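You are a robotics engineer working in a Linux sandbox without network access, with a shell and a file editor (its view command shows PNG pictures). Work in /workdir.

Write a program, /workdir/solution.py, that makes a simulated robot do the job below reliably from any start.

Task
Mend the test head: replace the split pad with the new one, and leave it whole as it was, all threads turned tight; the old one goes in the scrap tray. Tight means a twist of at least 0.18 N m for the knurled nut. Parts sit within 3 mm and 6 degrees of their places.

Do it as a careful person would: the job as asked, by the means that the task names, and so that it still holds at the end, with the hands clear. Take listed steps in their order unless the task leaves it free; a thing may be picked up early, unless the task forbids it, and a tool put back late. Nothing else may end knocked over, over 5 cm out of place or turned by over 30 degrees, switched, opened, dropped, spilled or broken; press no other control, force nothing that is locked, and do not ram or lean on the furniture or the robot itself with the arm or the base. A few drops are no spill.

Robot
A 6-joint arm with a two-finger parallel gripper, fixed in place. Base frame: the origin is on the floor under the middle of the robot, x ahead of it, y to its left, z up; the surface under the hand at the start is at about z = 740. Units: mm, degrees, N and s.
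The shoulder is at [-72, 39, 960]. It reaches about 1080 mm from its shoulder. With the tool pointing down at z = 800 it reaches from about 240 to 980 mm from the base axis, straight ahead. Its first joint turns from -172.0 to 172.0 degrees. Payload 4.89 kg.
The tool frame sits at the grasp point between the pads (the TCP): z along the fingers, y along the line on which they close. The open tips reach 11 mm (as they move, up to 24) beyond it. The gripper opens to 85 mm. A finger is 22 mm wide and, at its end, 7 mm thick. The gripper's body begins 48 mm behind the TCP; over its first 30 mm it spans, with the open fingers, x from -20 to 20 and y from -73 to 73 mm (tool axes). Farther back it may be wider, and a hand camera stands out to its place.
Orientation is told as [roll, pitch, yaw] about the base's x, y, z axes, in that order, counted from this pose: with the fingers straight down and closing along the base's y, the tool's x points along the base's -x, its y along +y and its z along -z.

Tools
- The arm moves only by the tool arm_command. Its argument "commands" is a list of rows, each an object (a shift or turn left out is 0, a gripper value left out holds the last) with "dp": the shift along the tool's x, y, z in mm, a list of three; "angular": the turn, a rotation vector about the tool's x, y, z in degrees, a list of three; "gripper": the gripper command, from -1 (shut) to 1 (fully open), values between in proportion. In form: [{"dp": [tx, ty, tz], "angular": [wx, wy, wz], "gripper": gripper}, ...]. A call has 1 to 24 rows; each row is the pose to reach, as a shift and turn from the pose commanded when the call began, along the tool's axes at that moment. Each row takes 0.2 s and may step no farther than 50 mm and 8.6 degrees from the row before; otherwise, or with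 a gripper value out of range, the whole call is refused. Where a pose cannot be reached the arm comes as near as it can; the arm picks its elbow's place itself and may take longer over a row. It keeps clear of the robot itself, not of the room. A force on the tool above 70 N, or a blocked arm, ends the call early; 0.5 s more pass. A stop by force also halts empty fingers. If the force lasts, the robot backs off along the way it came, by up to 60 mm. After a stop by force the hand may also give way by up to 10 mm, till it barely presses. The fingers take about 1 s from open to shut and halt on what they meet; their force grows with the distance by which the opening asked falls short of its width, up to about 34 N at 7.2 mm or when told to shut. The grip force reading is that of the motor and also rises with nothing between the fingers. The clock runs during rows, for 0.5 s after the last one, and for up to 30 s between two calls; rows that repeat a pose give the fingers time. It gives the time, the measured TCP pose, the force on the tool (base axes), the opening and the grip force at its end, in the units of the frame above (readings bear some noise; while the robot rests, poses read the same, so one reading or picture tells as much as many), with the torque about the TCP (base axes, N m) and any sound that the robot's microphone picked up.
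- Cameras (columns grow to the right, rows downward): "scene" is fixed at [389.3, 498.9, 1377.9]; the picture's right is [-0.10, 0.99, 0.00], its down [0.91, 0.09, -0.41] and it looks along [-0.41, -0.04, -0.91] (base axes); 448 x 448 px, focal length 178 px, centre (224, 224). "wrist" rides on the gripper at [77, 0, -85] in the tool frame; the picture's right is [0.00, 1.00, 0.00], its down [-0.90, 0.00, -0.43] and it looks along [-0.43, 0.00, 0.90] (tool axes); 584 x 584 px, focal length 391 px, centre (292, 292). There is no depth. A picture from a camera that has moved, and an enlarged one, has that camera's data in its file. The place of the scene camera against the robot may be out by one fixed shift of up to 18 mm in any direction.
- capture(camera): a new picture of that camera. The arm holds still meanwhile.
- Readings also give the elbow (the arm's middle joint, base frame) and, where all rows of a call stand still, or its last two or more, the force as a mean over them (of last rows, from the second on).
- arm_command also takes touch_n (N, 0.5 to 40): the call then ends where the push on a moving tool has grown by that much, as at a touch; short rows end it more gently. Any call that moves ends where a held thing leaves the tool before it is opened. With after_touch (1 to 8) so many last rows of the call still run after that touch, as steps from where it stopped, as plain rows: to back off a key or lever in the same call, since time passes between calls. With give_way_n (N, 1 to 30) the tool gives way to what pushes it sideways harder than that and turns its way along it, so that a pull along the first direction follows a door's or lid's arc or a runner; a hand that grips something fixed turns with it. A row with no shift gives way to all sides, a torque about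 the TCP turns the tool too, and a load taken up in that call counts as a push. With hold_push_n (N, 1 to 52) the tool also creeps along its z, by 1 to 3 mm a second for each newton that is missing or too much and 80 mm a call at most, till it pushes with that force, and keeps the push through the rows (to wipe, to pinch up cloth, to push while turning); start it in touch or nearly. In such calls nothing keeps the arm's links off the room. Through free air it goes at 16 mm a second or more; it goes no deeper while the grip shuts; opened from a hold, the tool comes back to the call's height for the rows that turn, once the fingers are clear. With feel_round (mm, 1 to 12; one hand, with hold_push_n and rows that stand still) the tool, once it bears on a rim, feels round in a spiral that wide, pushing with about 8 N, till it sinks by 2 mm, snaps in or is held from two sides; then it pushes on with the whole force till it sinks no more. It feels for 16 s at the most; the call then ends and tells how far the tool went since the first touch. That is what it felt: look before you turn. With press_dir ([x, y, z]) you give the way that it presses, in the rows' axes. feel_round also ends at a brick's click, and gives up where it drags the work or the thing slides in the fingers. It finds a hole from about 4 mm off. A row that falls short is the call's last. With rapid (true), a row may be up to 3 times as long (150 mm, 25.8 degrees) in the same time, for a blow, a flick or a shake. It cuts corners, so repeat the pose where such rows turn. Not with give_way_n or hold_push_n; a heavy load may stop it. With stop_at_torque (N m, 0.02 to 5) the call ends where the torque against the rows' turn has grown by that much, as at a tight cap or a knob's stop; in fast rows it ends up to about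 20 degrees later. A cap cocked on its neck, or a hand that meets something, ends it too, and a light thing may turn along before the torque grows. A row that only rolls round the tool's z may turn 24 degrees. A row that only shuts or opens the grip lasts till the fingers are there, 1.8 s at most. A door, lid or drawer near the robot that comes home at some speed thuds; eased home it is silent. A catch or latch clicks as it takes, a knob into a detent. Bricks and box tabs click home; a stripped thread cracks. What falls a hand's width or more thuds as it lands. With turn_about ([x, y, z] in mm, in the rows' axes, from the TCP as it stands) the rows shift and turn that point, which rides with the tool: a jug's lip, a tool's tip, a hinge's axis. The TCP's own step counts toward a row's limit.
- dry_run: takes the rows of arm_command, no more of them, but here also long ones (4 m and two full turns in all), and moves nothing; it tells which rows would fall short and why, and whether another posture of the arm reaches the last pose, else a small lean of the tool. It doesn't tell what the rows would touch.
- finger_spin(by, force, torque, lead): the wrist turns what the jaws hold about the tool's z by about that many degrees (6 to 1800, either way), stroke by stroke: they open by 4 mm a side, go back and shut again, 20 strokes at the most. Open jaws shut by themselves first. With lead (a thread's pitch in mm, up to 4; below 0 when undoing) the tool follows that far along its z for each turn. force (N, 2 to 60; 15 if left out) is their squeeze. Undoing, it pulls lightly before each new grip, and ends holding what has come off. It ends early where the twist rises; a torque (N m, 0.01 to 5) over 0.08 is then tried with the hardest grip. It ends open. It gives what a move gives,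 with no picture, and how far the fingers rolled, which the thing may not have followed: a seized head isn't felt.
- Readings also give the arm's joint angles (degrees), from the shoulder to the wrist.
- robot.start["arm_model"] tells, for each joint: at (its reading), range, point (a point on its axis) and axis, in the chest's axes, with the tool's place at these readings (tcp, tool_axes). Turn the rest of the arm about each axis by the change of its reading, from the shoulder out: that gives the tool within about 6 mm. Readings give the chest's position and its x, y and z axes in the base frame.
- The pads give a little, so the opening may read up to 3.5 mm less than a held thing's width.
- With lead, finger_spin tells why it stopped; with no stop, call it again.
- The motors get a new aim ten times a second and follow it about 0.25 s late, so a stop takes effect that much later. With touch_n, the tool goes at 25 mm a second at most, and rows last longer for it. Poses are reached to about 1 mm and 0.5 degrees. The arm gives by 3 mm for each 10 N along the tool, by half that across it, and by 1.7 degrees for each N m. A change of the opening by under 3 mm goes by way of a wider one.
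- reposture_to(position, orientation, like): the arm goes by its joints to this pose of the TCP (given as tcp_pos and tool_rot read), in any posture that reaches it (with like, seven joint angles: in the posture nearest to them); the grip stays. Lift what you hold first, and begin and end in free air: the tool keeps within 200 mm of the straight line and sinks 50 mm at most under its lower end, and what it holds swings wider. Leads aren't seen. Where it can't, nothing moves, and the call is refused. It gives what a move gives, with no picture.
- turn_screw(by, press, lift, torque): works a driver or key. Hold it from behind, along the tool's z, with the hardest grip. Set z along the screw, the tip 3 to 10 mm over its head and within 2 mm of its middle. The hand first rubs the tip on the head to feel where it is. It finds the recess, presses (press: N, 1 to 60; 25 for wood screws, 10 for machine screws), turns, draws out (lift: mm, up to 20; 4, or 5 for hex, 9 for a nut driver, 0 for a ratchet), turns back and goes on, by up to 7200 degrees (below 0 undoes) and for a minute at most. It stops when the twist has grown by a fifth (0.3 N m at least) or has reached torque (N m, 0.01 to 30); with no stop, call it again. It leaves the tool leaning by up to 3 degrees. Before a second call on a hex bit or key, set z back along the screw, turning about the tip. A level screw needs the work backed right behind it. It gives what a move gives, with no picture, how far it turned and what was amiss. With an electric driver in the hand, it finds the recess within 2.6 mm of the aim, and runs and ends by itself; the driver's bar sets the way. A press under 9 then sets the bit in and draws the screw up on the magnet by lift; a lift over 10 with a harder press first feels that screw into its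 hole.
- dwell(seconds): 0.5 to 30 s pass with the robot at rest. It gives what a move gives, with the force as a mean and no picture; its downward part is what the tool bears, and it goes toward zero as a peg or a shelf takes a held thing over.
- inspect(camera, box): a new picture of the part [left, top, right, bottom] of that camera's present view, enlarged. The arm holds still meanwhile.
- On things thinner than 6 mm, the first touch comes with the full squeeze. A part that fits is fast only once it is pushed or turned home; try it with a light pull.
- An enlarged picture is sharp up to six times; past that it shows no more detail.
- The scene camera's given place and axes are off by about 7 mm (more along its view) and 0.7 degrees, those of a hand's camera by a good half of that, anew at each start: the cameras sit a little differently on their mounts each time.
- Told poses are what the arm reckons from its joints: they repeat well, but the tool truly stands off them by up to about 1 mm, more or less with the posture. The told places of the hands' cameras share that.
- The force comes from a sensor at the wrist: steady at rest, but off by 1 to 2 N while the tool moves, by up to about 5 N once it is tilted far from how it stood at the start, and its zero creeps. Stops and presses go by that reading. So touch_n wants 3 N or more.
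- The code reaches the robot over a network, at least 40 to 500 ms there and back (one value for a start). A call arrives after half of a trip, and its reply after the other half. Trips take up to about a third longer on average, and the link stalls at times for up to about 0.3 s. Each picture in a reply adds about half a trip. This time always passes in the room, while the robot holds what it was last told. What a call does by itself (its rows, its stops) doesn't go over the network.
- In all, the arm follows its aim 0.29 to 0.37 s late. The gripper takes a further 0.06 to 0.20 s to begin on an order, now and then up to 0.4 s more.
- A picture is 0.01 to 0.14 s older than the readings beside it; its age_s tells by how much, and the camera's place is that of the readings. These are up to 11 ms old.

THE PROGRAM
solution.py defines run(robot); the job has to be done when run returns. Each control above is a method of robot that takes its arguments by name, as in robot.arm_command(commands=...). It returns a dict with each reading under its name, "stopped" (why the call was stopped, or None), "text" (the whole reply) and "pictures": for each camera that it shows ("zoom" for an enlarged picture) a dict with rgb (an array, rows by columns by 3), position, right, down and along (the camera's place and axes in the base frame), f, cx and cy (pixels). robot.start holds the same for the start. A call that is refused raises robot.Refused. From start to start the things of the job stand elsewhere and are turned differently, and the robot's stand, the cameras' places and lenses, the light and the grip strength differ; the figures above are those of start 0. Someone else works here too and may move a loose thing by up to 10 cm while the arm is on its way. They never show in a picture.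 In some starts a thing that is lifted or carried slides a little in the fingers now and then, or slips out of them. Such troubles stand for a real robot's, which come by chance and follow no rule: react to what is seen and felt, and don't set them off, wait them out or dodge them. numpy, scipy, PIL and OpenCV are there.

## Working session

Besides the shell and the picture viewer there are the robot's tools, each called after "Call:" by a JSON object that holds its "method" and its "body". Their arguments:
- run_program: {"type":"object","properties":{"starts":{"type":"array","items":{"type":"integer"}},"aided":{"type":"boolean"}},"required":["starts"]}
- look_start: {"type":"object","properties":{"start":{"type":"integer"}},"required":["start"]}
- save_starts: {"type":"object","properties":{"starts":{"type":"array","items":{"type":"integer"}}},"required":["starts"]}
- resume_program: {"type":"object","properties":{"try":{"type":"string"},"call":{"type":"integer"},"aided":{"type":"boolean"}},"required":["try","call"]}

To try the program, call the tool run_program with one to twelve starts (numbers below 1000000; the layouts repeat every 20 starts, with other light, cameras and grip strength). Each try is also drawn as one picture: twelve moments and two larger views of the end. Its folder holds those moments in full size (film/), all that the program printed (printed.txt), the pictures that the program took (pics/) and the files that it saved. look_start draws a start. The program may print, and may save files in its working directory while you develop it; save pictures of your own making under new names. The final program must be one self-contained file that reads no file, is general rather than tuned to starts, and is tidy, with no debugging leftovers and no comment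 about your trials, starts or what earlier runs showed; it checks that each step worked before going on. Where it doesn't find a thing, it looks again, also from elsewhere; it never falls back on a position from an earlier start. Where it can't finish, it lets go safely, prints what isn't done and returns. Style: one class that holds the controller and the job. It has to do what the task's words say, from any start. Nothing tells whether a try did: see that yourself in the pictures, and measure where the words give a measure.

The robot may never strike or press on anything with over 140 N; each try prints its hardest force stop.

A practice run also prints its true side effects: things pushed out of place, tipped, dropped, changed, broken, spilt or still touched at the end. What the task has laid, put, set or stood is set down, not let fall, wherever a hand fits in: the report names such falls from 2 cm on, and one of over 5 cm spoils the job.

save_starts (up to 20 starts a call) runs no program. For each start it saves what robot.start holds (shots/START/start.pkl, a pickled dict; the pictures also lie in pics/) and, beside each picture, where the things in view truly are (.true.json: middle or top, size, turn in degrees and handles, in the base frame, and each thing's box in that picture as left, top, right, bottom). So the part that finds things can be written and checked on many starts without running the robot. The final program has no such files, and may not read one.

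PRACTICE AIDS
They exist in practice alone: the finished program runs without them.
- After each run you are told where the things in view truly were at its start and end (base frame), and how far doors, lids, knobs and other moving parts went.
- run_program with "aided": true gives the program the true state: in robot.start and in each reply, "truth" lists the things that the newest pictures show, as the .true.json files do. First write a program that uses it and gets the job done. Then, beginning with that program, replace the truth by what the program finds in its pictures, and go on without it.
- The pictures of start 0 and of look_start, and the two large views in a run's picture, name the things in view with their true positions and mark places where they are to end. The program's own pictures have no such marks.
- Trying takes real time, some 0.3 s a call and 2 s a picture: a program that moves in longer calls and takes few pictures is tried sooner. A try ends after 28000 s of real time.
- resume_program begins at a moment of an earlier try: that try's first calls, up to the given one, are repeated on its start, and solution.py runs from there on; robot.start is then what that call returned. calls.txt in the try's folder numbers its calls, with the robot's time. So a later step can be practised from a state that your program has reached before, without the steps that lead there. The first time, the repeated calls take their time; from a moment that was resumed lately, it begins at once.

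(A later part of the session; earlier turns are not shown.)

```bash
cd /workdir && sed -n 420,880p core.py
```

```text
            tool = self.pose(told.p - self.shift + told.R @ self.grip.p, told.R @ self.grip.R)
        view = self.eye(SimpleNamespace(told=told, f=picture["f"], tool=tool,
                                        centre=np.array([picture["cx"], picture["cy"]]) - 0.5))
        view.rgb = cv2.GaussianBlur(np.asarray(picture["rgb"], np.float32), (0, 0), 1.0)
        view.hsv = cv2.cvtColor(view.rgb * self.gain / 255, cv2.COLOR_RGB2HSV)
        view.hsv[..., 0] = (view.hsv[..., 0] + 40) % 360 - 40
        view.tone = 22 * np.sqrt(view.rgb + 10)
        view.edges = self.edge_field(view.tone)
        half, tip = self.reading["opening"] / 2, self.tip(self.reading["opening"])
        view.open = np.ones(view.rgb.shape[:2], np.uint8)
        for side in (-1, 1):
            self.hide(view, view.tool, [(sign * x, side * y, z) for sign in (-1, 1) for x, y, z in (
                (11.5, half, tip + 0.5), (11.5, half + 10, tip + 0.5), (20, half + 38, tip - 45),
                (20, 78, -60), (20, half, -60))])
        return view

    def hide(self, view, frame, points):
        """Leaves out of a view what lies behind these points of a frame."""
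        pixels = self.project(view, frame.p + np.array(points) @ frame.R.T)
        cv2.fillConvexPoly(view.open, cv2.convexHull(pixels.round().astype(np.int32)), 0)

    def edge_field(self, tone):
        """Thin edges as vectors of twice their normal's angle, at most 1 long."""
        tone = cv2.GaussianBlur(tone, (0, 0), 0.8)
        gy, gx = np.gradient(tone, axis=(0, 1))
        double = np.stack([(gx * gx - gy * gy).mean(-1), 2 * (gx * gy).mean(-1)], -1)
        power = np.linalg.norm(double, axis=-1)
        angle = np.arctan2(double[..., 1], double[..., 0]) / 2
        normal = np.stack([np.cos(angle), np.sin(angle)], -1)
        pixels = np.stack(np.meshgrid(*map(np.arange, power.shape[::-1])), -1)
        ridge = (power >= self.sample(power, pixels + normal)) & (power >= self.sample(power, pixels - normal))
        return (double * (ridge / (power + 4 + 6 * np.median(power)))[..., None]).astype(np.float32)

    @staticmethod
    def coloured(view, colour):
        low, high = np.transpose(COLOURS[colour])
        return ((view.hsv >= low) & (view.hsv <= high)).all(-1).astype(np.uint8) & view.open

    def balance(self, view):
        """Takes the camera's colour cast from the bench mat."""
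        mat = (np.abs(view.hsv[..., 0] - 168) < 32) & (view.hsv[..., 1] > 0.15) & (view.hsv[..., 2] > 0.25)
        if mat.mean() > 0.1:
            gain = MAT_TINT / np.median(view.rgb[mat], axis=0)
            self.gain = (gain / gain[1]).astype(np.float32)

    def capture(self):
        """A whole wrist picture, which also goes into the map of the bench."""
        view = self.develop(self.robot.capture(camera="wrist")["pictures"]["wrist"])
        if self.held:
            self.hide(view, view.tool, self.hull(PARTS[self.held.name][0], self.held))
        pixels = self.project(view, np.dstack([self.grid, np.full(self.mat.shape, self.bench)]))
        seen = self.sample(cv2.erode(view.open, np.ones((9, 9)), borderValue=0), pixels) > 0
        self.bare[seen] = self.sample(cv2.medianBlur(self.coloured(view, "mat"), 5), pixels)[seen] > 0
        self.mat |= cv2.morphologyEx(self.bare.astype(np.uint8), cv2.MORPH_OPEN, np.ones((5, 5))) > 0
        self.chart()
        return view

    def zoom(self, point, radius):
        """An enlarged wrist picture of what lies within radius of a point."""
        start, (p, R) = self.first_view, self.measured()
        as_at_start = start.tool.p + start.tool.R @ R.T @ (point - p)
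        size = len(start.rgb)
        half = int(np.clip(radius * start.f / max((as_at_start - start.p) @ start.R[:, 2], 1), size / 12, size / 2))
        u, v = (int(c) for c in np.clip(self.project(start, as_at_start), half, size - half))
        reply = self.robot.inspect(camera="wrist", box=[u - half, v - half, u + half, v + half])
        return self.develop(reply["pictures"]["zoom"])

    def look_from(self, point, height, yaw=None):
        """Brings the camera about this high over a point, which then shows clear of the fingers."""
        R = self.axes(self.easy_yaw(point) if yaw is None else yaw) @ TOOL_DOWN
        p = point - R[:, 0] * (77 - 0.2 * height) + UP * (height - 85)
        opening = None if self.held else WIDE
        while self.hand_room([(p, R)], opening) < 15:
            p = p + UP * 15
        self.travel(self.within_reach(p, R), R, opening)

    def easy_yaw(self, p):
        """The yaw nearest to the present one that leaves the wrist some play at p."""
        mid = self.mid_yaw(p)
        return np.clip(self.split(self.p, self.R)[1], mid - STROKE / 2, mid + STROKE / 2)

    # ------------------------------------------------------------------ fitting outlines

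    @staticmethod
    def inside(shape, points):
        x, y, z = np.moveaxis(points, -1, 0)
        within = (z > 0.05) & (z < shape.height - 0.05)
        if shape.profile:
            radii, heights = np.transpose(shape.profile)
            r = np.hypot(x, y)
            return within & (r > shape.bore + 0.05) & (r < np.interp(z, heights, radii) - 0.05)
        for along, radius in shape.holes:
            within &= np.hypot(x - along, y) > radius + 0.05
        return within & (np.abs(x) < shape.half[0] - 0.05) & (np.abs(y) < shape.half[1] - 0.05)

    @staticmethod
    def curves(shape, eye):
        """Rows of point and tangent along a shape's creases and along its contour as seen from eye."""
        def circle(x, radius, z):
            a = np.linspace(0, 2 * np.pi, int(20 + 2 * radius), endpoint=False)
            return np.c_[x + radius * np.cos(a), radius * np.sin(a), z + 0 * a, -np.sin(a), np.cos(a), 0 * a]

        def segment(a, b, spacing):
            way = np.subtract(b, a)
            length = np.linalg.norm(way)
            t = np.arange(spacing / 2, length, spacing)[:, None] / length
            return np.c_[a + t * way, np.tile(way / length, (len(t), 1))]

        if not shape.profile:
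            corners = np.array(CORNERS + CORNERS[:1]) * shape.half
            return np.vstack([curve for z in (0, shape.height) for curve in
                              [circle(x, radius, z) for x, radius in shape.holes]
                              + [segment((*a, z), (*b, z), 3) for a, b in zip(corners, corners[1:])]])
        profile = np.array([(shape.bore, 0), *shape.profile, (shape.bore, shape.height)])
        normals = np.diff(profile, axis=0)[:, ::-1] * (1, -1)
        normals /= np.linalg.norm(normals, axis=1, keepdims=True)
        found = [circle(0, shape.bore, 0), circle(0, shape.bore, shape.height)]
        for (r, z), (r2, z2), below, above in zip(profile[1:], profile[2:], normals, normals[1:]):
            ring = circle(0, r, z)
            sight = np.c_[ring[:, :2] @ eye[:2] / r - r, eye[2] - ring[:, 2]]
            found.append(ring[(below @ above < 0.8) | ((sight @ below) * (sight @ above) < 0)])
            graze = (r - above[1] * (eye[2] - z) / max(above[0], 1e-6)) / max(np.hypot(*eye[:2]), 1e-6)
            if above[0] > 0.1 and abs(graze) < 1:
                for a in np.arctan2(eye[1], eye[0]) + np.arccos(graze) * np.array([-1, 1]):
                    found.append(segment((r * np.cos(a), r * np.sin(a), z), (r2 * np.cos(a), r2 * np.sin(a), z2), 1.5))
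        return np.vstack(found)

    def outline(self, view, model, pose):
        """The edge points and tangents of a model, a list of (shape, offset), that the view shows."""
        eye = pose.R.T @ (view.p - pose.p)
        rows = np.vstack([self.curves(shape, eye - offset) + np.r_[offset, 0, 0, 0] for shape, offset in model])
        sight = eye - rows[:, :3]
        sight /= np.linalg.norm(sight, axis=1, keepdims=True)
        rays = rows[:, None, :3] + sight[:, None] * np.r_[0.4, 0.8, 1.4, 2:46:2][:, None]
        rows = rows[~np.any([self.inside(shape, rays - offset) for shape, offset in model], axis=(0, 2))]
        points, tangents = pose.p + rows[:, :3] @ pose.R.T, rows[:, 3:] @ pose.R.T
        shown = self.sample(view.open, self.project(view, points)[None])[0] > 0
        return points[shown], tangents[shown]

    def trace(self, view, points, tangents):
        pixels = self.project(view, points)
        normals = (self.project(view, points + 0.1 * tangents) - pixels)[:, ::-1] * (1, -1)
        return pixels, normals / np.maximum(np.linalg.norm(normals, axis=1, keepdims=True), 1e-9)

    @staticmethod
    def doubled(normals):
        nx, ny = normals.T
        return np.c_[nx * nx - ny * ny, 2 * nx * ny]

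    def by_direction(self, values, normals):
        """The means of values along an outline, for each of four directions in which it runs."""
        doubled = self.doubled(normals)
        shares = np.maximum(np.c_[doubled, -doubled], 0) ** 2 + 0.02
        return values @ (shares / shares.sum(0))

    def snap(self, view, pixels, normals, reach):
        """For each pixel, the offset along its normal to the likeliest edge, and that edge's weight."""
        steps = np.arange(-np.ceil(reach) - 3, np.ceil(reach) + 3.1, 0.5)
        across = pixels[:, None] + normals[:, None] * steps[:, None]
        along = (normals[:, ::-1] * (1, -1))[:, None]
        tones = np.mean([self.sample(view.tone, across + along * k) for k in (-1.5, 0, 1.5)], axis=0)
        slope = np.sqrt(((tones[:, 4:] - tones[:, :-4]) ** 2).mean(-1)) / 2
        left, mid, right, steps = slope[:, :-2], slope[:, 1:-1], slope[:, 2:], steps[3:-3]
        merit = ((mid >= left) & (mid > right)) * np.sqrt(mid) * mid / (mid + 2) * np.exp(-0.5 * (steps / reach) ** 2)
        best = np.arange(len(pixels)), merit.argmax(1)
        bend = np.minimum(left[best] + right[best] - 2 * mid[best], -1e-6)
        offsets = steps[best[1]] + np.clip(0.25 * (left[best] - right[best]) / bend, -0.5, 0.5)
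        return offsets, (merit[best] > 0) * mid[best] ** 2 / (mid[best] ** 2 + 2.5)

    def gauge(self, view, model, pose, moves, turns, reach):
        """How far the picture's edges lie off a model's outline, and how each move and turn shifts it."""
        points, tangents = self.outline(view, model, pose)
        if len(points) < 25:
            return None
        pixels, normals = self.trace(view, points, tangents)
        offsets, weights = self.snap(view, pixels, normals, reach)
        flows = list(moves) + [np.cross(np.radians(axis), points - pose.p) for axis in turns]
        slopes = [((self.project(view, points + 0.1 * flow) - pixels) * normals).sum(1) * 10 for flow in flows]
        edges = self.sample(view.edges, (pixels + normals * offsets[:, None])[None])[0]
        aligned = (edges * self.doubled(normals)).sum(1) > 0.85 * np.linalg.norm(edges, axis=1)
        return offsets, weights, np.transpose(slopes), normals, aligned

    def refine(self, views, model, pose, moves, turns, slack):
        """Draws the model onto the pictures' edges.

        Support is the share of its outline that is seen; clarity is that share in the worst direction.
        """
        scale = views[0].f / np.linalg.norm(pose.p - views[0].p)
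        near = max(0.35 * scale, 1.2)
        for reach in np.maximum(slack * scale * np.array([1, 1, 0.7, 0.5, 0.35, 0.25, 0.25]), 1.5 * near):
            gauges = [self.gauge(view, model, pose, moves, turns, reach) for view in views]
            if not all(gauges):
                return self.unseen(pose)
            offsets, weights, slopes, *_ = map(np.concatenate, zip(*gauges))
            change = np.zeros(slopes.shape[1])
            for spread in reach * np.array([1, 0.5, 0.3, 0.3]):
                w = weights / (1 + ((offsets - slopes @ change) / spread) ** 2) ** 2
                change = np.linalg.solve(slopes.T * w @ slopes + np.eye(len(change)) * 0.01 * scale ** 2,
                                         slopes.T @ (w * offsets))
            spin = change[len(moves):] @ np.reshape(turns, (-1, 3))
            pose = self.pose(pose.p + change[:len(moves)] @ np.array(moves), self.turn(spin) @ pose.R)
        fits = [weights * np.exp(-((offsets - slopes @ change) / near) ** 2) for offsets, weights, slopes, *_ in gauges]
        clarity = [self.by_direction(fit * aligned, normals).min() for fit, (*_, normals, aligned) in zip(fits, gauges)]
        return self.pose(pose.p, pose.R, support=np.concatenate(fits).mean(), clarity=np.mean(clarity))

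    def unseen(self, pose):
        return self.pose(pose.p, pose.R, support=0.0, clarity=0.0)

    def match(self, view, model, guesses, span, moves=(EX, EY), turns=()):
        """The model's best pose, sought within span of the guesses along the first two moves."""
        scale = view.f / np.linalg.norm(guesses[0].p - view.p)
        ticks = np.linspace(-span, span, 21)
        shifts = (ticks[:, None, None] * moves[0] + ticks[:, None] * moves[1]).reshape(-1, 3)
        field = cv2.GaussianBlur(view.edges, (0, 0), max(0.06 * span * scale, 1.2))
        rough = []
        for guess in guesses:
            points, tangents = self.outline(view, model, guess)
            if len(points) >= 25:
                normals = self.trace(view, points, tangents)[1]
                found = self.sample(field, self.project(view, points + shifts[:, None]))
                scores = self.by_direction(np.einsum("spk,pk->sp", found, self.doubled(normals)), normals)
                scores = np.sqrt(np.maximum(scores, 0)).mean(1)
                rough.append(self.pose(guess.p + shifts[scores.argmax()], guess.R, score=scores.max()))
        fine = [self.refine([view], model, pose, moves, turns, max(0.15 * span, 1.2))
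                for pose in sorted(rough, key=lambda pose: -pose.score)[:3]]
        return max(fine, key=lambda pose: pose.support + pose.clarity, default=self.unseen(guesses[0]))

    def match_part(self, view, name, *search):
        """As match, for one part, whose colour has to be there; steel may mirror the mat instead."""
        shape, colour, _ = PARTS[name]
        pose = self.match(view, [(shape, ZERO)], *search)
        if not pose.support or colour == "grey" and pose.support > 0.6:
            return pose
        pixels = self.project(view, self.outline(view, [(shape, ZERO)], pose)[0])
        body = cv2.fillConvexPoly(np.zeros_like(view.open), cv2.convexHull(pixels.astype(np.int32)), 1) & view.open
        return pose if (self.coloured(view, colour) & body).sum() > 0.3 * body.sum() else self.unseen(pose)

    def poses_on(self, shape, spot, tilts):
        """A part's poses on a spot, tipped by each of these tilts toward every side."""
        poses = []
        for tilt in tilts:
            for side in np.linspace(0, 360, int(16 * np.sin(np.radians(tilt)) ** 0.6) + 1, endpoint=False):
                for spin in (-8, -4, 0, 4, 8) if shape is HOLDER else (0,):
                    R = self.axes(side, tilt) @ self.axes(spin - side) @ spot.R
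                    poses.append(self.pose(spot.p - (*(R[:2, 2] * shape.height / 2), self.lowest(shape, R)), R))
        return poses

    def match_tipped(self, view, name, spot):
        """The part's best pose on or near a spot, whichever way up it lies or leans."""
        shape, sight = PARTS[name][0], (view.p - spot.p) / np.linalg.norm(view.p - spot.p)
        guesses = self.poses_on(shape, spot, (0, 12, 24, 36) if shape is HOLDER else np.linspace(0, 180, 9))
        return self.match_part(view, name, guesses, 12, (EX, EY, sight), FREE)

    def agree(self, views, name, guesses):
        """The part's pose, near one of the guesses, that several views bear out best."""
        poses = [self.refine(views, [(PARTS[name][0], ZERO)], guess, FREE, FREE, 3) for guess in guesses if guess.support]
        return max((pose for pose in poses if not self.taken(name, pose)),
                   key=lambda pose: pose.clarity, default=self.unseen(guesses[0]))

    def patches(self, view, colour, height, least, most):
        """Patches of a colour, with mat or tray beside them, whose length and width lie between these."""
        mask = cv2.morphologyEx(self.coloured(view, colour), cv2.MORPH_OPEN, np.ones((3, 3)))
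        mask = cv2.morphologyEx(mask, cv2.MORPH_CLOSE, np.ones((5, 5)))
        ground_colour, found = self.coloured(view, "mat") | self.coloured(view, "red"), []
        inner = cv2.erode(view.open, np.ones((5, 5)), borderValue=0)
        for contour in cv2.findContours(mask, cv2.RETR_EXTERNAL, cv2.CHAIN_APPROX_SIMPLE)[0]:
            ground = self.cast(view, contour[:, 0], self.bench + height)[:, :2].astype(np.float32)
            middle, size, yaw = cv2.minAreaRect(ground)
            size, yaw = (size, yaw) if size[0] >= size[1] else (size[::-1], yaw + 90)
            if np.less(size, least).any() or np.greater(size, most).any():
                continue
            rim = cv2.drawContours(np.zeros_like(mask), [contour], 0, 1, 15) > mask
            if ground_colour[rim].mean() > 0.15 and cv2.contourArea(ground) > 0.3 * size[0] * size[1]:
                whole = self.sample(inner, contour).all()
                found.append(self.pose((*middle, self.bench), self.axes(yaw), size=size, whole=whole))
        return found

    # ------------------------------------------------------------------ finding things

    def search(self, point, near=True):
        """Whole pictures of the bench at a point, and then farther and farther round it."""
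        point = np.r_[point[:2], self.bench]
        if near:
            self.look_from(point, 260)
            yield self.capture()
        for radius, count, swing in ((0, 1, 40), (0, 1, -60), (210, 6, 0), (430, 10, 0)):
            for k in range(count):
                aim = point + self.axes(self.bearing(point) + 360 * k / count)[:, 0] * radius
                if 330 < np.linalg.norm(aim[:2]) < 1050:
                    self.look_from(aim, 370, self.mid_yaw(aim) + swing)
                    yield self.capture()

    @staticmethod
    def head_model(names):
        return [(PARTS[name][0], np.array([PARTS[name][2], 0, PARTS[name][0].seat], float)) for name in names]

    def rough_place(self):
        """Where the scene camera shows something blue amid the mat, or else a point ahead of the arm."""
        view = self.develop(self.robot.start["pictures"]["scene"])
        view.open[:] = 1
        blue, mat = self.coloured(view, "blue"), self.coloured(view, "mat")
        pixels = self.project(view, np.dstack([self.grid, np.full(self.mat.shape, self.bench + 40)]))
        blue, mat = (self.sample(mask.astype(np.float32), pixels) for mask in (blue & (view.hsv[..., 1] > 0.52), mat))
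        merit = cv2.blur(blue, (25, 25)) * np.minimum(cv2.blur(mat, (100, 100)), 0.4) ** 3
        merit[np.abs(np.linalg.norm(self.grid, axis=-1) - 680) > 300] = 0
        if merit.max() < 1e-3:
            return self.p * 680 / np.linalg.norm(self.p[:2])
        return self.grid[np.unravel_index(merit.argmax(), merit.shape)]

    def find_head(self):
        model = self.head_model((*NUTS, "holder", "nose"))
        for view in self.search(self.rough_place(), near=False):
            self.balance(view)
            for patch in self.patches(view, "blue", 60, (115, 40), (300, 220)):
                guesses = [self.pose(patch.p, self.axes(yaw)) for yaw in range(-90, 90, 5)]
                head = self.match(view, model, guesses, 45, (EX, EY), (UP,))
                close = self.zoom(head.p + UP * HOLDER.seat, 95)
                sight = (close.p - head.p - UP * HOLDER.seat) / (close.p[2] - head.p[2] - HOLDER.seat)
                guesses = [self.pose(head.p + sight * rise, head.R) for rise in range(-30, 31, 6)]
                head = self.match(close, model, guesses, 10, (EX, EY, sight), (UP,))
                if head.support > 0.45:
                    return head
        raise self.Unfinished("the test head was not found")

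    def set_head(self, p, R):
        self.head, self.bench = self.pose(p, R), p[2]
        self.at.update({name: self.pose(self.seat(name), R) for name in PARTS if name != "new pad"})

    def calibrate(self):
        """Finds the head's exact pose and the camera's true mount, from seven views and one touch."""
        whole, rounds = self.head_model((*NUTS, "holder", "nose")), self.head_model((*NUTS, "nose"))
        sightings, levels = [], []
        for swing, along, height in ((0, 0, 260), (-120, -53, 180), (-120, 53, 180), (0, 65, 180),
                                     (0, -65, 180), (120, 53, 180), (120, -53, 180)):
            R = self.axes(self.mid_yaw(self.head.p) + swing) @ TOOL_DOWN
            p = self.head.p + self.head.R[:, 0] * along + R @ [15, 0, -height]
            self.travel(self.within_reach(p, R), R, WIDE)
            view = self.zoom(self.head.p + UP * NOSE.seat, 80)
            seen = self.match(view, whole, [self.head], 12, (EX, EY, UP), (UP,))
            if seen.support > 0.4:
                points, tangents = self.outline(view, rounds, seen)
                local = (points - seen.p) @ seen.R
                tops = local[:, 2] > NUT.seat + NUT.height - 0.1
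                pixels, normals = self.trace(view, points[tops], tangents[tops])
                offsets, weights = self.snap(view, pixels, normals, 3)
                sightings.append((view, local[tops], pixels + normals * offsets[:, None], normals * weights[:, None]))
                levels.append(seen.p[2])
        if len(sightings) < 5:
            raise self.Retry("the test head was not seen clearly")
        self.relate([view for view, *_ in sightings])
        self.adjust(sightings, np.median(levels))
        self.adjust(sightings, self.bench + self.feel_top(NUTS[0], 1.2))

    def feel_top(self, name, give):
        """Presses on a part of the head with shut fingers; tells how much higher than its seat it stands."""
        top = self.seat(name) + UP * (PARTS[name][0].height + self.tip(SHUT))
        self.travel(top + UP * 28, self.axes(self.easy_yaw(top)) @ TOOL_DOWN, SHUT)
        if not self.touch(top - UP * 19):
            raise self.Retry(f"the {name} was not felt where it was seen")
        self.move(self.p - UP * give, step=1.5, rest=1)
        felt = self.measured()[0][2] - top[2]
        self.move(self.p + UP * 22, step=11)
        return felt

    def relate(self, views):
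        """Finds how the told camera stands to the told tool: a rigid link and a shift in the base frame."""
        links = np.vstack([np.c_[EX, EY, -view.told.R] for view in views])
        fit = np.linalg.lstsq(links, np.concatenate([view.told.p - view.tool.p for view in views]), rcond=None)[0]
        self.shift = np.r_[fit[:2], 0]
        turns = Rotation.from_matrix([view.told.R.T @ view.tool.R for view in views])
        self.grip = self.pose(fit[2:], turns.mean().as_matrix())

    def adjust(self, sightings, bench):
        """Fits mount and head to the sighted edges, given the height of the bench."""
        def misses(x):
            edges = [((self.project(self.eye(view, x), (*x[6:8], bench) + local @ self.axes(x[8]).T) - pixels)
                      * normals).sum(1) for view, local, pixels, normals in sightings]
            return np.concatenate(edges + [x[:3] * 0.05])

        start = np.r_[self.mount, self.head.p[:2], self.bearing(self.head.R[:, 0])]
        fit = least_squares(misses, least_squares(misses, start).x, loss="cauchy", f_scale=0.6)
        if np.median(np.abs(fit.fun)) > 1.2:
            raise self.Retry("the views of the test head disagree")
        self.mount = fit.x[:6]
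        self.eye(self.first_view)
        self.set_head((*fit.x[6:8], bench), self.axes(fit.x[8]))

    def find_tray(self):
        for view in self.search((self.tray or self.head).p, near=bool(self.tray)):
            trays = self.patches(view, "red", TRAY_RIM - 2, (108, 88), (138, 120))
            if trays:
                self.tray = min(trays, key=lambda tray: np.linalg.norm(tray.p - self.head.p))
                return view
        raise self.Unfinished("the scrap tray was not found")

    def in_tray(self, p):
        return bool(self.tray) and (np.abs((p - self.tray.p) @ self.tray.R)[:2] < np.subtract(TRAY_HALF, 8)).all()

    def see_on_head(self, name):
        """The part's pose on its stud, or None if it isn't there."""
        shape, seat = PARTS[name][0], self.seat(name)
        R = self.axes(self.easy_yaw(seat)) @ TOOL_DOWN
        self.travel(np.r_[seat[:2], self.bench + 165], R, WIDE)
        view = self.zoom(seat + UP * shape.height, shape.half[0] + 20)
        if shape is HOLDER:                             # the pad and the nose stand in its middle hole
            self.hide(view, self.head, [self.axes(yaw)[:, 0] * 15 + UP * (shape.seat + z)
                                        for yaw in range(0, 360, 45) for z in (0, 30)])
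        guesses = [self.pose(seat + UP * rise, self.head.R) for rise in np.arange(-1, shape.entry - shape.seat, 1.5)]
        pose = self.match_part(view, name, guesses, 1.5, (R[:, 1], UP))
        return pose if pose.support > 0.4 else None

    def taken(self, name, pose):
        """Whether another round part is known to be where this one seems to be."""
        middles = {key: self.middle(PARTS[key][0], each) for key, each in {**self.at, name: pose}.items()}
        return any(np.linalg.norm(middle - middles[name]) < 15
                   for key, middle in middles.items() if key != name and "holder" not in (key, name))

    def see_lying(self, name, patch):
        """The part's likeliest pose at a patch of its colour, and whether it plainly stands upright there."""
        shape = PARTS[name][0]
        spot = self.pose(patch.p + UP * TRAY_FLOOR * self.in_tray(patch.p), patch.R)
        view = self.zoom(self.middle(shape, spot), shape.half[0] + 22)
        upright, overturned = (self.match_part(view, name, self.poses_on(shape, spot, [tilt]), 12, (EX, EY), (UP,))
                               for tilt in (0, 180))
        if patch.whole and upright.clarity > 0.45 and (shape is HOLDER or upright.clarity > overturned.clarity):
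            return upright, True
        return self.match_tipped(view, name, spot), False

    def look_round(self, point, height, radius):
        """Enlarged pictures of a point from three sides, as far as the arm gets there."""
        views = []
        for swing in (-110, 0, 110):
            self.look_from(point, height, self.mid_yaw(point) + swing)
            views.append(self.zoom(point, radius))
        return [view for view in views if (np.abs(self.project(view, point) / view.centre - 1) < 0.6).all()]

    def sightings(self, name):
        """Poses at which a loose part seems to lie, and whether each is beyond doubt.

        On the bench it is sought by its colour, on and against the head by its outline alone.
        """
        shape, colour, _ = PARTS[name]
        last = self.at.get(name, self.head).p
        sizes = ((100, 25), (155, 65)) if shape is HOLDER else ((12, 7), (52, 48))
        for count, view in enumerate(self.search(last, near=name in self.at)):
            self.hide(view, self.head, [(a * x, b * y, z) for a, b in CORNERS for x, y, z in HEAD_HULL])
            for x, y, *half, top in TRAY_BODY[1:] if colour == "grey" else ():      # a wall bears a white label
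                self.hide(view, self.tray, [(x + a * half[0], y + b * half[1], z) for a, b in CORNERS for z in (0, top)])
            patches = [patch for patch in self.patches(view, colour, shape.height * 0.7, *sizes)
                       if not self.taken(name, patch)]
            doubtful = []
            for patch in sorted(patches, key=lambda patch: np.linalg.norm(patch.p - last))[:6]:
                pose, plain = self.see_lying(name, patch)
                if plain:
                    yield pose, True
                elif pose.clarity > 0.25:
                    doubtful.append(pose)
            for pose in sorted(doubtful, key=lambda pose: -pose.clarity)[:2]:
                yield pose, False
            if count == 2 and name in self.at:
                views = self.look_round(self.head.p + UP * 40, 280, 125)
```

```bash
cd /workdir && sed -n 880,1340p core.py
```

```text
                views = self.look_round(self.head.p + UP * 40, 280, 125)
                spots = [self.spot(self.pose(self.head.p + self.head.R @ (x, y, 0), self.head.R), name)
                         for x in range(-100, 101, 20) for y in range(-60, 61, 20)]
                for each in views:
                    pose = self.agree(views, name, [self.match_tipped(each, name, spot) for spot in spots])
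                    if pose.clarity > 0.19:
                        yield pose, False

    def confirm(self, name, pose):
        """The true pose of a part that seems to lie at this one, or None if close looks don't bear it out."""
        shape = PARTS[name][0]
        middle = self.middle(shape, pose)
        views = self.look_round(middle, 220, shape.half[0] + 30)
        if len(views) < 2:
            return None
        spot = self.pose((*middle[:2], pose.p[2] + self.lowest(shape, pose.R)), self.axes(self.bearing(pose.R[:, 0])))
        pose = self.agree(views, name, [pose] + [self.match_tipped(view, name, spot) for view in views])
        return pose if pose.clarity > 0.22 and pose.support > 0.45 else None

    def locate(self, name):
        """Looks for a part where it was last known and then all round, and notes its pose."""
        last = self.at.get(name, self.head)
        pose = self.see_on_head(name) if last.p[2] > self.bench + 60 else None
        for seen, plain in () if pose else self.sightings(name):
            pose = seen if plain else self.confirm(name, seen)
            if pose:
                break
        if not pose:
            raise self.Unfinished(f"the {name} was not found")
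        if name == "holder" and pose.R[:, 0] @ last.R[:, 0] < 0:
            pose.R = pose.R @ self.axes(180)
        self.at[name] = pose
        self.chart()
        return pose

    def see_held(self):
        """Measures how the held part sits in the fingers."""
        name, (p, R) = self.held.name, self.measured()
        shape = PARTS[name][0]
        waist, axes = p + R @ (self.held.p + self.held.R[:, 2] * shape.waist), R @ self.held.R
        view = self.zoom(waist, 75 if shape is HOLDER else 34)
        turns = (R[:, 1], R[:, 2]) if shape is HOLDER else (R[:, 1],)
        for span, swing in ((4, 6), (14, 36)):
            tilted = [self.turn(R[:, 1] * angle) @ axes for angle in range(-swing, swing + 1, 3)]
            guesses = [self.pose(waist - each[:, 2] * shape.waist, each) for each in tilted]
            pose = self.match_part(view, name, guesses, span, (R[:, 0], R[:, 2], R[:, 1]), turns)
            if pose.support > 0.6:
                break
        if pose.support < 0.4:
            self.fingers(SHUT)
            raise self.Retry(f"the {name} sits askew in the fingers")
        self.held = self.pose(view.tool.R.T @ (pose.p - view.tool.p), view.tool.R.T @ pose.R, name=name)

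    # ------------------------------------------------------------------ handling parts

    def grip_point(self, shape, pose, R):
        """Where the TCP goes to take a part that stands or lies at pose with the tool turned to R."""
        slant, upright = abs(R[2, 0]), self.tilt(pose.R) < 10
        waist = pose.p + pose.R[:, 2] * shape.waist
        depth = (shape.waist - shape.floor - 11 * slant) / -R[2, 2] if upright else 4.0
        ground = pose.p[2] + self.lowest(shape, pose.R)
        depth = min(depth, (waist[2] - ground - 1.3 - 11 * slant) / -R[2, 2])
        return waist + R[:, 2] * (depth - self.tip(shape.width))

    def grasp(self, name, point):
        """Goes down over a part from just above it and shuts the fingers."""
        if self.touch(point, step=5, force=6) and np.linalg.norm(self.p - point) > 2.5:
            raise self.Retry(f"the fingers met something on their way round the {name}")
        self.fingers(SHUT)
        self.note_grip(name)

    def note_grip(self, name):
        """Checks by their opening that the fingers have the part, and notes how, squared by the pads."""
        shape, pose = PARTS[name][0], self.at[name]
        if not 0.87 * shape.width < self.reading["opening"] < 2 * shape.half[1] + 2:
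            self.fingers(max(self.reading["opening"], shape.width) + 10)
            raise self.Retry(f"the fingers missed the {name}")
        axes, across = pose.R, self.R[:, 1]
        if shape is not HOLDER:
            axes = axes @ self.axes(self.bearing(axes.T @ across) - 90)
        axes = self.turn(np.degrees(np.cross(axes[:, 1], across)) * np.sign(axes[:, 1] @ across)) @ axes
        foot = pose.p + UP * (self.lowest(shape, pose.R) - self.lowest(shape, axes))
        self.held = self.pose(self.R.T @ (foot - self.p), self.R.T @ axes, name=name)

    def grasp_on_head(self, name, yaw=None):
        shape, pose = PARTS[name][0], self.at[name]
        if yaw is None:
            yaw = self.across(self.head) if shape is HOLDER else self.easy_yaw(pose.p)
        R = self.axes(yaw) @ TOOL_DOWN
        point = self.grip_point(shape, pose, R)
        self.travel(np.r_[point[:2], max(self.bench + 160, point[2] + 25)], R, shape.width + 16)
        self.grasp(name, point)

    def across(self, pose):
        """The yaw at which the fingers close across the head or the holder that suits the wrist best."""
        mid = self.mid_yaw(pose.p)
        return mid + (self.bearing(pose.R[:, 0]) - mid + 90) % 180 - 90

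    def choose(self, options, rise, skip=None):
        """Of (cost, p, R, opening), the cheapest with room for the hand, in reach there and after the rise."""
        rated = []
        for cost, p, R, opening in options:
            room = self.hand_room([(p, R), (p - R[:, 2] * 35, R)], opening, skip)
            if room > -3:
                rated.append((cost + 40 * max(0, 14 - room) + 200 * max(0, -room), p, R, opening))
        for _, p, R, opening in sorted(rated, key=lambda option: option[0]):
            if self.reaches(p, R) and self.reaches(p + UP * rise, R):
                return p, R, opening
        return None

    def grips(self, name):
        """Ways to take a loose part, for choose; one that isn't upright is taken so that it can be righted."""
        shape, pose = PARTS[name][0], self.at[name]
        tilt = self.tilt(pose.R)
        if shape is HOLDER:
            wish = self.bearing(pose.R[:, 0]) + self.across(self.head) - self.bearing(self.head.R[:, 0])
            ways = [(wish + turn, lean, turn + 12 * abs(lean)) for turn in (0, 180) for lean in (0, -10, 10, -25, 25)]
        elif tilt < 10:
            wish = self.mid_yaw(pose.p) + STROKE / 2 if shape is NUT else self.easy_yaw(pose.p)
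            ways = [(wish + turn, lean, 0.3 * abs(turn) + 12 * abs(lean))
                    for turn in range(-180, 180, 15) for lean in (0, -7, 7, -16, 16, -28, 28)]
        else:
            sides = range(0, 360, 15) if tilt > 170 else [self.bearing(pose.R[:, 2])]
            ways = [(side + turn, lean, 5 * abs(self.beyond_lean(lean - sign * tilt)) + abs(lean))
                    for side in sides for turn, sign in ((0, 1), (180, -1)) for lean in (-25, -12, 0, 15, 32, 45)]
        width = 2 * shape.half[1] if tilt > 135 else shape.width
        turns = [(cost, self.axes(yaw, lean) @ TOOL_DOWN) for yaw, lean, cost in ways]
        return [(cost + more, self.grip_point(shape, pose, R), R, width + play)
                for cost, R in turns for play, more in ((18, 0), (7, 300))]

    def pick_up(self, name):
        """Takes a loose part, after a last look from close by; a crowded one is first slid clear."""
        shape, pose = PARTS[name][0], self.at[name]
        grip = self.choose(self.grips(name), 40, name)
        if not grip or np.linalg.norm(pose.p - self.balked) < 4:
            self.slide(name)
            raise self.Retry(f"the hand had no room round the {name}")
        point, R, opening = grip
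        self.travel(point - R[:, 2] * 35, R, opening)
        pose = self.match_part(self.zoom(self.middle(shape, pose), shape.half[0] + 16), name, [pose], 6)
        if pose.support < 0.35:
            raise self.Retry(f"the {name} is no longer where it was seen")
        self.at[name], self.balked = pose, pose.p
        self.grasp(name, self.grip_point(shape, pose, R))
        self.balked = ZERO
        self.lift(name, 25)

    def slide(self, name):
        """With the shut fingers on a part, or in the holder's middle hole, slides it into the open."""
        shape, pose = PARTS[name][0], self.at[name]
        middle, hull, ground = self.middle(shape, pose), self.hull(shape, pose), pose.p[2] + self.lowest(shape, pose.R)
        ways = [self.axes(yaw)[:, 0] * (35 if shape is HOLDER else 18) for yaw in range(0, 360, 20)]
        ways = [way for way in ways if abs(self.spot(self.pose(middle + way, pose.R), name).p[2] - ground) < 5]
        point = middle + UP * (self.tip(SHUT) + (shape is not HOLDER) * (middle[2] - ground) - 2.5)
        choice = self.choose([(0, point, self.axes(self.across(pose) + turn) @ TOOL_DOWN, SHUT)
                              for turn in (0, 45, -45, 90, -90)], 30, name)
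        self.balked = ZERO
        if choice and ways:
            way = max(ways, key=lambda way: sum(self.room(each + way * [[0.5], [1]], 0, name) for each in hull))
            self.travel(point + UP * 30, choice[1], SHUT)
            self.touch(point)
            self.touch(self.p + way, force=10)
            self.move(self.p + UP * 30, step=10)

    def placing(self, foot, axes):
        """The tool pose that gives the held part this pose."""
        R = axes @ self.held.R.T
        return foot - R @ self.held.p, R

    def held_lean(self):
        """How far the tool leans, its camera uppermost, when the held part is upright."""
        x, _, z = self.held.R[:, 2]
        return np.degrees(np.arctan2(x, -z))

    @staticmethod
    def beyond_lean(lean):
        """By how much a lean exceeds what the hand can do close over the bench."""
        return lean - np.clip(lean, -36, 62)

    def free_spots(self, radius):
        """Bare places on the bench for a part of this radius, the handiest first."""
        clear = np.minimum(self.depth(self.bare), self.distances()) - radius
        out = np.linalg.norm(self.grid, axis=-1)
        merit = (5 * np.minimum(clear, 55) + np.minimum(-self.beyond, 110)
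                 - np.abs(np.linalg.norm(self.grid - self.head.p[:2], axis=-1) - 150) - 0.2 * out)
        merit[(clear < 15) | (out < 400) | (out > 820)] = -np.inf
        while np.isfinite(merit.max()):
            spot = self.grid[np.unravel_index(merit.argmax(), merit.shape)]
            merit[np.linalg.norm(self.grid - spot, axis=-1) < 60] = -np.inf
            yield np.r_[spot, self.bench]

    def set_down(self, spot):
        """Lowers the held part onto this spot by feel and lets go; tells whether the spot was free.

        The part is set as nearly upright as the hand can lean, and tipped outward only to gain reach.
        """
        name = self.held.name
        shape = PARTS[name][0]
        tilt = -self.beyond_lean(self.held_lean()) * np.sign(self.held.R[1, 1])
        wish = self.bearing(self.at[name].R[:, 1]) - 90
        opening, hover = self.reading["opening"] + 14, TRAY_RIM + 6
        options = []
        for outward in (0, 7, 14, 22, 32):
            for turn in range(-180, 180, 15):
                axes = self.turn(self.axes(self.bearing(spot))[:, 1] * -outward) @ self.axes(wish + turn, tilt)
                foot = spot + UP * (hover - self.lowest(shape, axes))
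                options.append((abs(turn) + 40 * outward, *self.placing(foot, axes), opening))
        choice = self.choose(options, -hover)
        if not choice:
            return False
        p, R, _ = choice
        self.travel(p, R)
        down = p - UP * hover
        if self.touch(down + UP * 7, step=5, force=5) or self.touch(down - UP * 12):
            if self.p[2] - down[2] < 12:
                self.fingers(opening)
                self.move(self.p - R[:, 2] * 35, step=15)
                return True
        self.move(p)
        return False

    def park(self):
        """Sets the held part down on a bare place, and looks round for one if none is known."""
        radius = PARTS[self.held.name][0].half[0]
        views = self.search(self.foreground(), near=False)
        while not any(self.set_down(spot) for _, spot in zip(range(3), self.free_spots(radius))):
            if not next(views, None):
                raise self.Retry("no free place was found on the bench")

    def lift(self, name, rise):
        """Draws the held part straight up, but lets go rather than force it."""
        shape = PARTS[name][0]
        if self.touch(self.p + UP * rise, step=3, force=35 if shape is NOSE else 12):
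            self.fingers(self.reading["opening"] + 10)
            raise self.Retry(f"the {name} does not come free")

    def lift_off(self, name):
        """Draws the held part clear of the head."""
        self.lift(name, self.bench + PARTS[name][0].entry + 6 - self.at[name].p[2])

    def lower_onto_head(self, name):
        """Feeds the held part onto its stud, feeling round for it where it doesn't go on at once."""
        shape, seat = PARTS[name][0], self.seat(name)
        yaw = self.mid_yaw(seat) + STROKE / 2 if shape is NUT else self.easy_yaw(seat)
        if shape is HOLDER:
            yaw = self.across(self.head) + 180 * (self.held.R[1, 1] < 0)
        rest = seat + UP * THREAD_START * (shape is NUT)
        over = np.r_[seat[:2], self.bench + shape.entry + 4]
        axes = self.axes(yaw)
        self.travel(*self.placing(over + UP * 12, axes))
        misses = [ZERO] * 2 + [self.axes(135 * k)[:, 0] * (0.9 + 0.15 * k) for k in range(10)]
        for miss in misses:
            self.see_held()
            self.move(*self.placing(over + miss, axes), step=5, rest=1, touch_n=6)
            self.trim()
            self.move(*self.placing(over + miss - UP * 2, axes))
            felt = self.touch(self.placing(rest + miss - UP * 5, axes)[0], force=5)
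            if felt and self.at[name].p[2] - rest[2] < (4 if shape is NOSE else 1.7):
                return
            self.move(self.placing(over + UP * 4, axes)[0], step=8, rest=1)
        raise self.Retry(f"the {name} does not go onto its stud")

    def press_nose(self):
        """Pushes the held nose harder and harder till it is heard to snap home."""
        home = self.p
        for give in (2, 3.5, 5, 7):
            if not self.nose_fast:
                self.move(home - UP * give, step=1.5, rest=1)
        self.move(home, step=2, rest=1)

    # ------------------------------------------------------------------ nuts

    def regrip_nut(self, name, yaw, rise):
        """Lets go of a nut that stands this high on its thread, rolls back to a yaw and takes it again."""
        self.held = None
        self.note_nut(name, rise)
        R = self.axes(yaw) @ TOOL_DOWN
        p = self.grip_point(NUT, self.at[name], R)
        eased = np.r_[self.p[:2], p[2]], self.R
        if self.follow([eased, (*eased, NUT.width + 10)] + self.line(*eased, p, R) + [(p, R), (p, R), (p, R, SHUT)]):
            raise self.Retry(f"the fingers met something on their way round the {name}")
        self.note_grip(name)

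    def note_nut(self, name, rise):
        self.at[name] = self.pose(self.seat(name) + UP * np.clip(rise, 0, THREAD_START), self.head.R)

    def undo_nut(self, name):
        """Turns a nut off, stroke by stroke, till it follows a light pull; it is then still held."""
        start = self.mid_yaw(self.seat(name)) - STROKE / 2
        rise = self.at[name].p[2] - self.seat(name)[2]
        self.note_nut(name, rise)
        self.grasp_on_head(name, start)
        for _ in range(16):
            poses = self.rolled(-STROKE, PITCH * STROKE / 360)
            p, R = poses[-1]
            if self.follow(poses + [(p + UP * 3.5, R)] * 3, stop_at_torque=1.5):
                self.fingers(NUT.width + 10)
                raise self.Retry(f"the {name} does not turn")
            if self.measured()[0][2] - p[2] > 2.3 and self.load()[0] > -2.5:
                if not self.touch(self.p + UP * 4, step=1.5):
                    return
            rise += PITCH * STROKE / 360
            self.regrip_nut(name, start, rise)
        raise self.Retry(f"the {name} does not come off its thread")

    def start_nut(self, name):
        """Gives the held nut its first half turn, about its own axis and pressing lightly."""
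        foot, yaw = self.p + self.R @ self.held.p, self.bearing(self.R @ self.held.R[:, 0])
        self.follow([self.placing(foot - UP * (0.6 + PITCH * angle / 360), self.axes(yaw - angle))
                     for angle in range(8, 193, 8)], stop_at_torque=2 * SNUG)
        self.note_nut(name, THREAD_START - PITCH / 2)

    def run_nut_down(self, name):
        """Turns a started nut till it is snug; the fingers are round it."""
        start = self.mid_yaw(self.seat(name)) + STROKE / 2
        rise = self.at[name].p[2] - self.seat(name)[2]
        for _ in range(14):
            self.regrip_nut(name, start, rise)
            if self.follow(self.rolled(STROKE, -PITCH * STROKE / 360 - 0.3), stop_at_torque=SNUG):
                return
            rise -= PITCH * STROKE / 360
        raise self.Retry(f"the {name} turns without getting tight")

    def tighten(self, name):
        """Turns a snug nut on in small steps till the twist, read at rest, shows that it is tight."""
        start = self.mid_yaw(self.seat(name)) + STROKE / 2
        self.note_nut(name, 0)
        self.grasp_on_head(name, start)
        twists = []
        for _ in range(120):
            if self.split(self.p, self.R)[1] < start - STROKE + 15:
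                self.regrip_nut(name, start, 0)
            angle = np.interp(max(twists, default=TIGHT), (0.04, 0.09, 0.15), (20, 7, 3))
            poses = self.rolled(angle, step=angle / 1.9)
            self.follow(poses + poses[-1:])
            twists.append(self.load()[1])
            if sum(twist > TIGHT for twist in twists) == 3 or twists[-1] > 1.4 * TIGHT:
                self.fingers(NUT.width + 12)
                self.move(self.p + UP * 30, step=15)
                print(f"The {name} is tight at {twists[-1]:.2f} N m.")
                return
        raise self.Retry(f"the {name} is not tight yet")

    # ------------------------------------------------------------------ the job

    def survey(self):
        head = self.find_head()
        self.set_head(head.p, head.R)
        self.find_tray()
        self.calibrate()
        self.look_from(self.foreground(), 370, self.mid_yaw(self.foreground()))
        self.capture()

    def remove(self, name, again):
        """Takes a part off the head; the split pad goes in the tray, the others on the bench."""
        scrap = name == "split pad"
        if again:
            if scrap:
                self.find_tray()
            pose = self.locate(name)
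            if self.in_tray(pose.p) if scrap else pose.p[2] < self.bench + 2.5 and self.tilt(pose.R) < 5:
                return
        if not self.on_head(name):
            self.pick_up(name)
        else:
            self.undo_nut(name) if name in NUTS else self.grasp_on_head(name)
            self.lift_off(name)
        if not scrap:
            self.park()
            return
        self.find_tray()
        if not self.set_down(np.r_[self.tray.p[:2], self.bench + TRAY_FLOOR]):
            raise self.Retry("the floor of the tray was not felt")
        self.find_tray()
        if not self.in_tray(self.locate(name).p):
            raise self.Retry("the split pad is not in the tray")

    def install(self, name):
        """Fetches a part, fits it on the head and checks by eye that it is seated."""
        shape = PARTS[name][0]
        self.locate(name)
        if self.on_head(name):
            self.grasp_on_head(name)
            if shape is NUT:
                self.held = None
            else:
                self.lift_off(name)
        else:
            self.pick_up(name)
        if self.held:
            self.see_held()
            if abs(self.held_lean()) > 10:
                self.park()
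                raise self.Retry(f"the {name} was set down for a straighter grip")
            self.lower_onto_head(name)
            if shape is NOSE:
                self.press_nose()
            if shape is NUT:
                self.start_nut(name)
        if shape is NUT:
            self.run_nut_down(name)
        self.fingers(shape.width + 14)
        self.move(np.r_[self.p[:2], self.bench + 160], step=15)
        if shape is NOSE and not self.nose_fast:
            self.feel_top(name, 7)
            if not self.nose_fast:
                raise self.Retry("the nose has not snapped home")
        pose = self.see_on_head(name)
        if not pose or abs(pose.p[2] - self.seat(name)[2]) > 2:
            raise self.Retry(f"the {name} is not seen on its seat")
        self.at[name] = self.pose(self.seat(name), self.head.R)

    def persist(self, step):
        """Runs step(again) till it goes through."""
        for attempt in range(ATTEMPTS):
            try:
                if attempt:
                    self.recover()
                return step(attempt > 0)
            except self.Retry as trouble:
                print(f"Trying again: {trouble}.")
        raise self.Unfinished("a step failed too often")

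    def recover(self):
        """Gets the hand empty and into free air."""
        if self.held and self.on_head(self.held.name):
            shape = PARTS[self.held.name][0]
            if self.at[self.held.name].p[2] < self.bench + shape.entry - 2:
                self.fingers(shape.width + 14)
        if self.held:
            self.park()
        elif 8 < self.reading["opening"] and self.reading["grip_force"] > 5:
            self.fingers(self.reading["opening"] + 12)
        self.move(self.within_reach(self.p + UP * 30, self.R), step=15, rest=6)

    def work(self):
        steps = [("find the test head and the tray", lambda again: self.survey()),
                 ("find the new pad", lambda again: self.locate("new pad"))]
        steps += [(f"take off the {name}", lambda again, name=name: self.remove(name, again))
                  for name in (*NUTS, "holder", "nose", "split pad")]
        steps += [(f"fit the {name}", lambda again, name=name: self.install(name))
                  for name in ("new pad", "nose", "holder", *NUTS)]
        steps += [(f"tighten the {name}", lambda again, name=name: self.tighten(name)) for name in (NUTS[1], *NUTS)]
        steps += [("check the scrap tray", lambda again: self.remove("split pad", True))]
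        try:
            while steps:
                self.persist(steps[0][1])
                steps.pop(0)
            print("The test head is mended and the split pad is in the scrap tray.")
        except (self.Unfinished, self.robot.Refused) as trouble:
            print(f"Stopped: {trouble}. Not done: {'; '.join(label for label, _ in steps)}.")
        try:
            self.recover()
            self.travel(self.within_reach(np.r_[self.p[:2], self.bench + 260], self.R), self.R, WIDE)
        except (self.Retry, self.robot.Refused) as trouble:
            print(f"The hand could not be drawn clear: {trouble}.")


def run(robot):
    Mender(robot).work()
```

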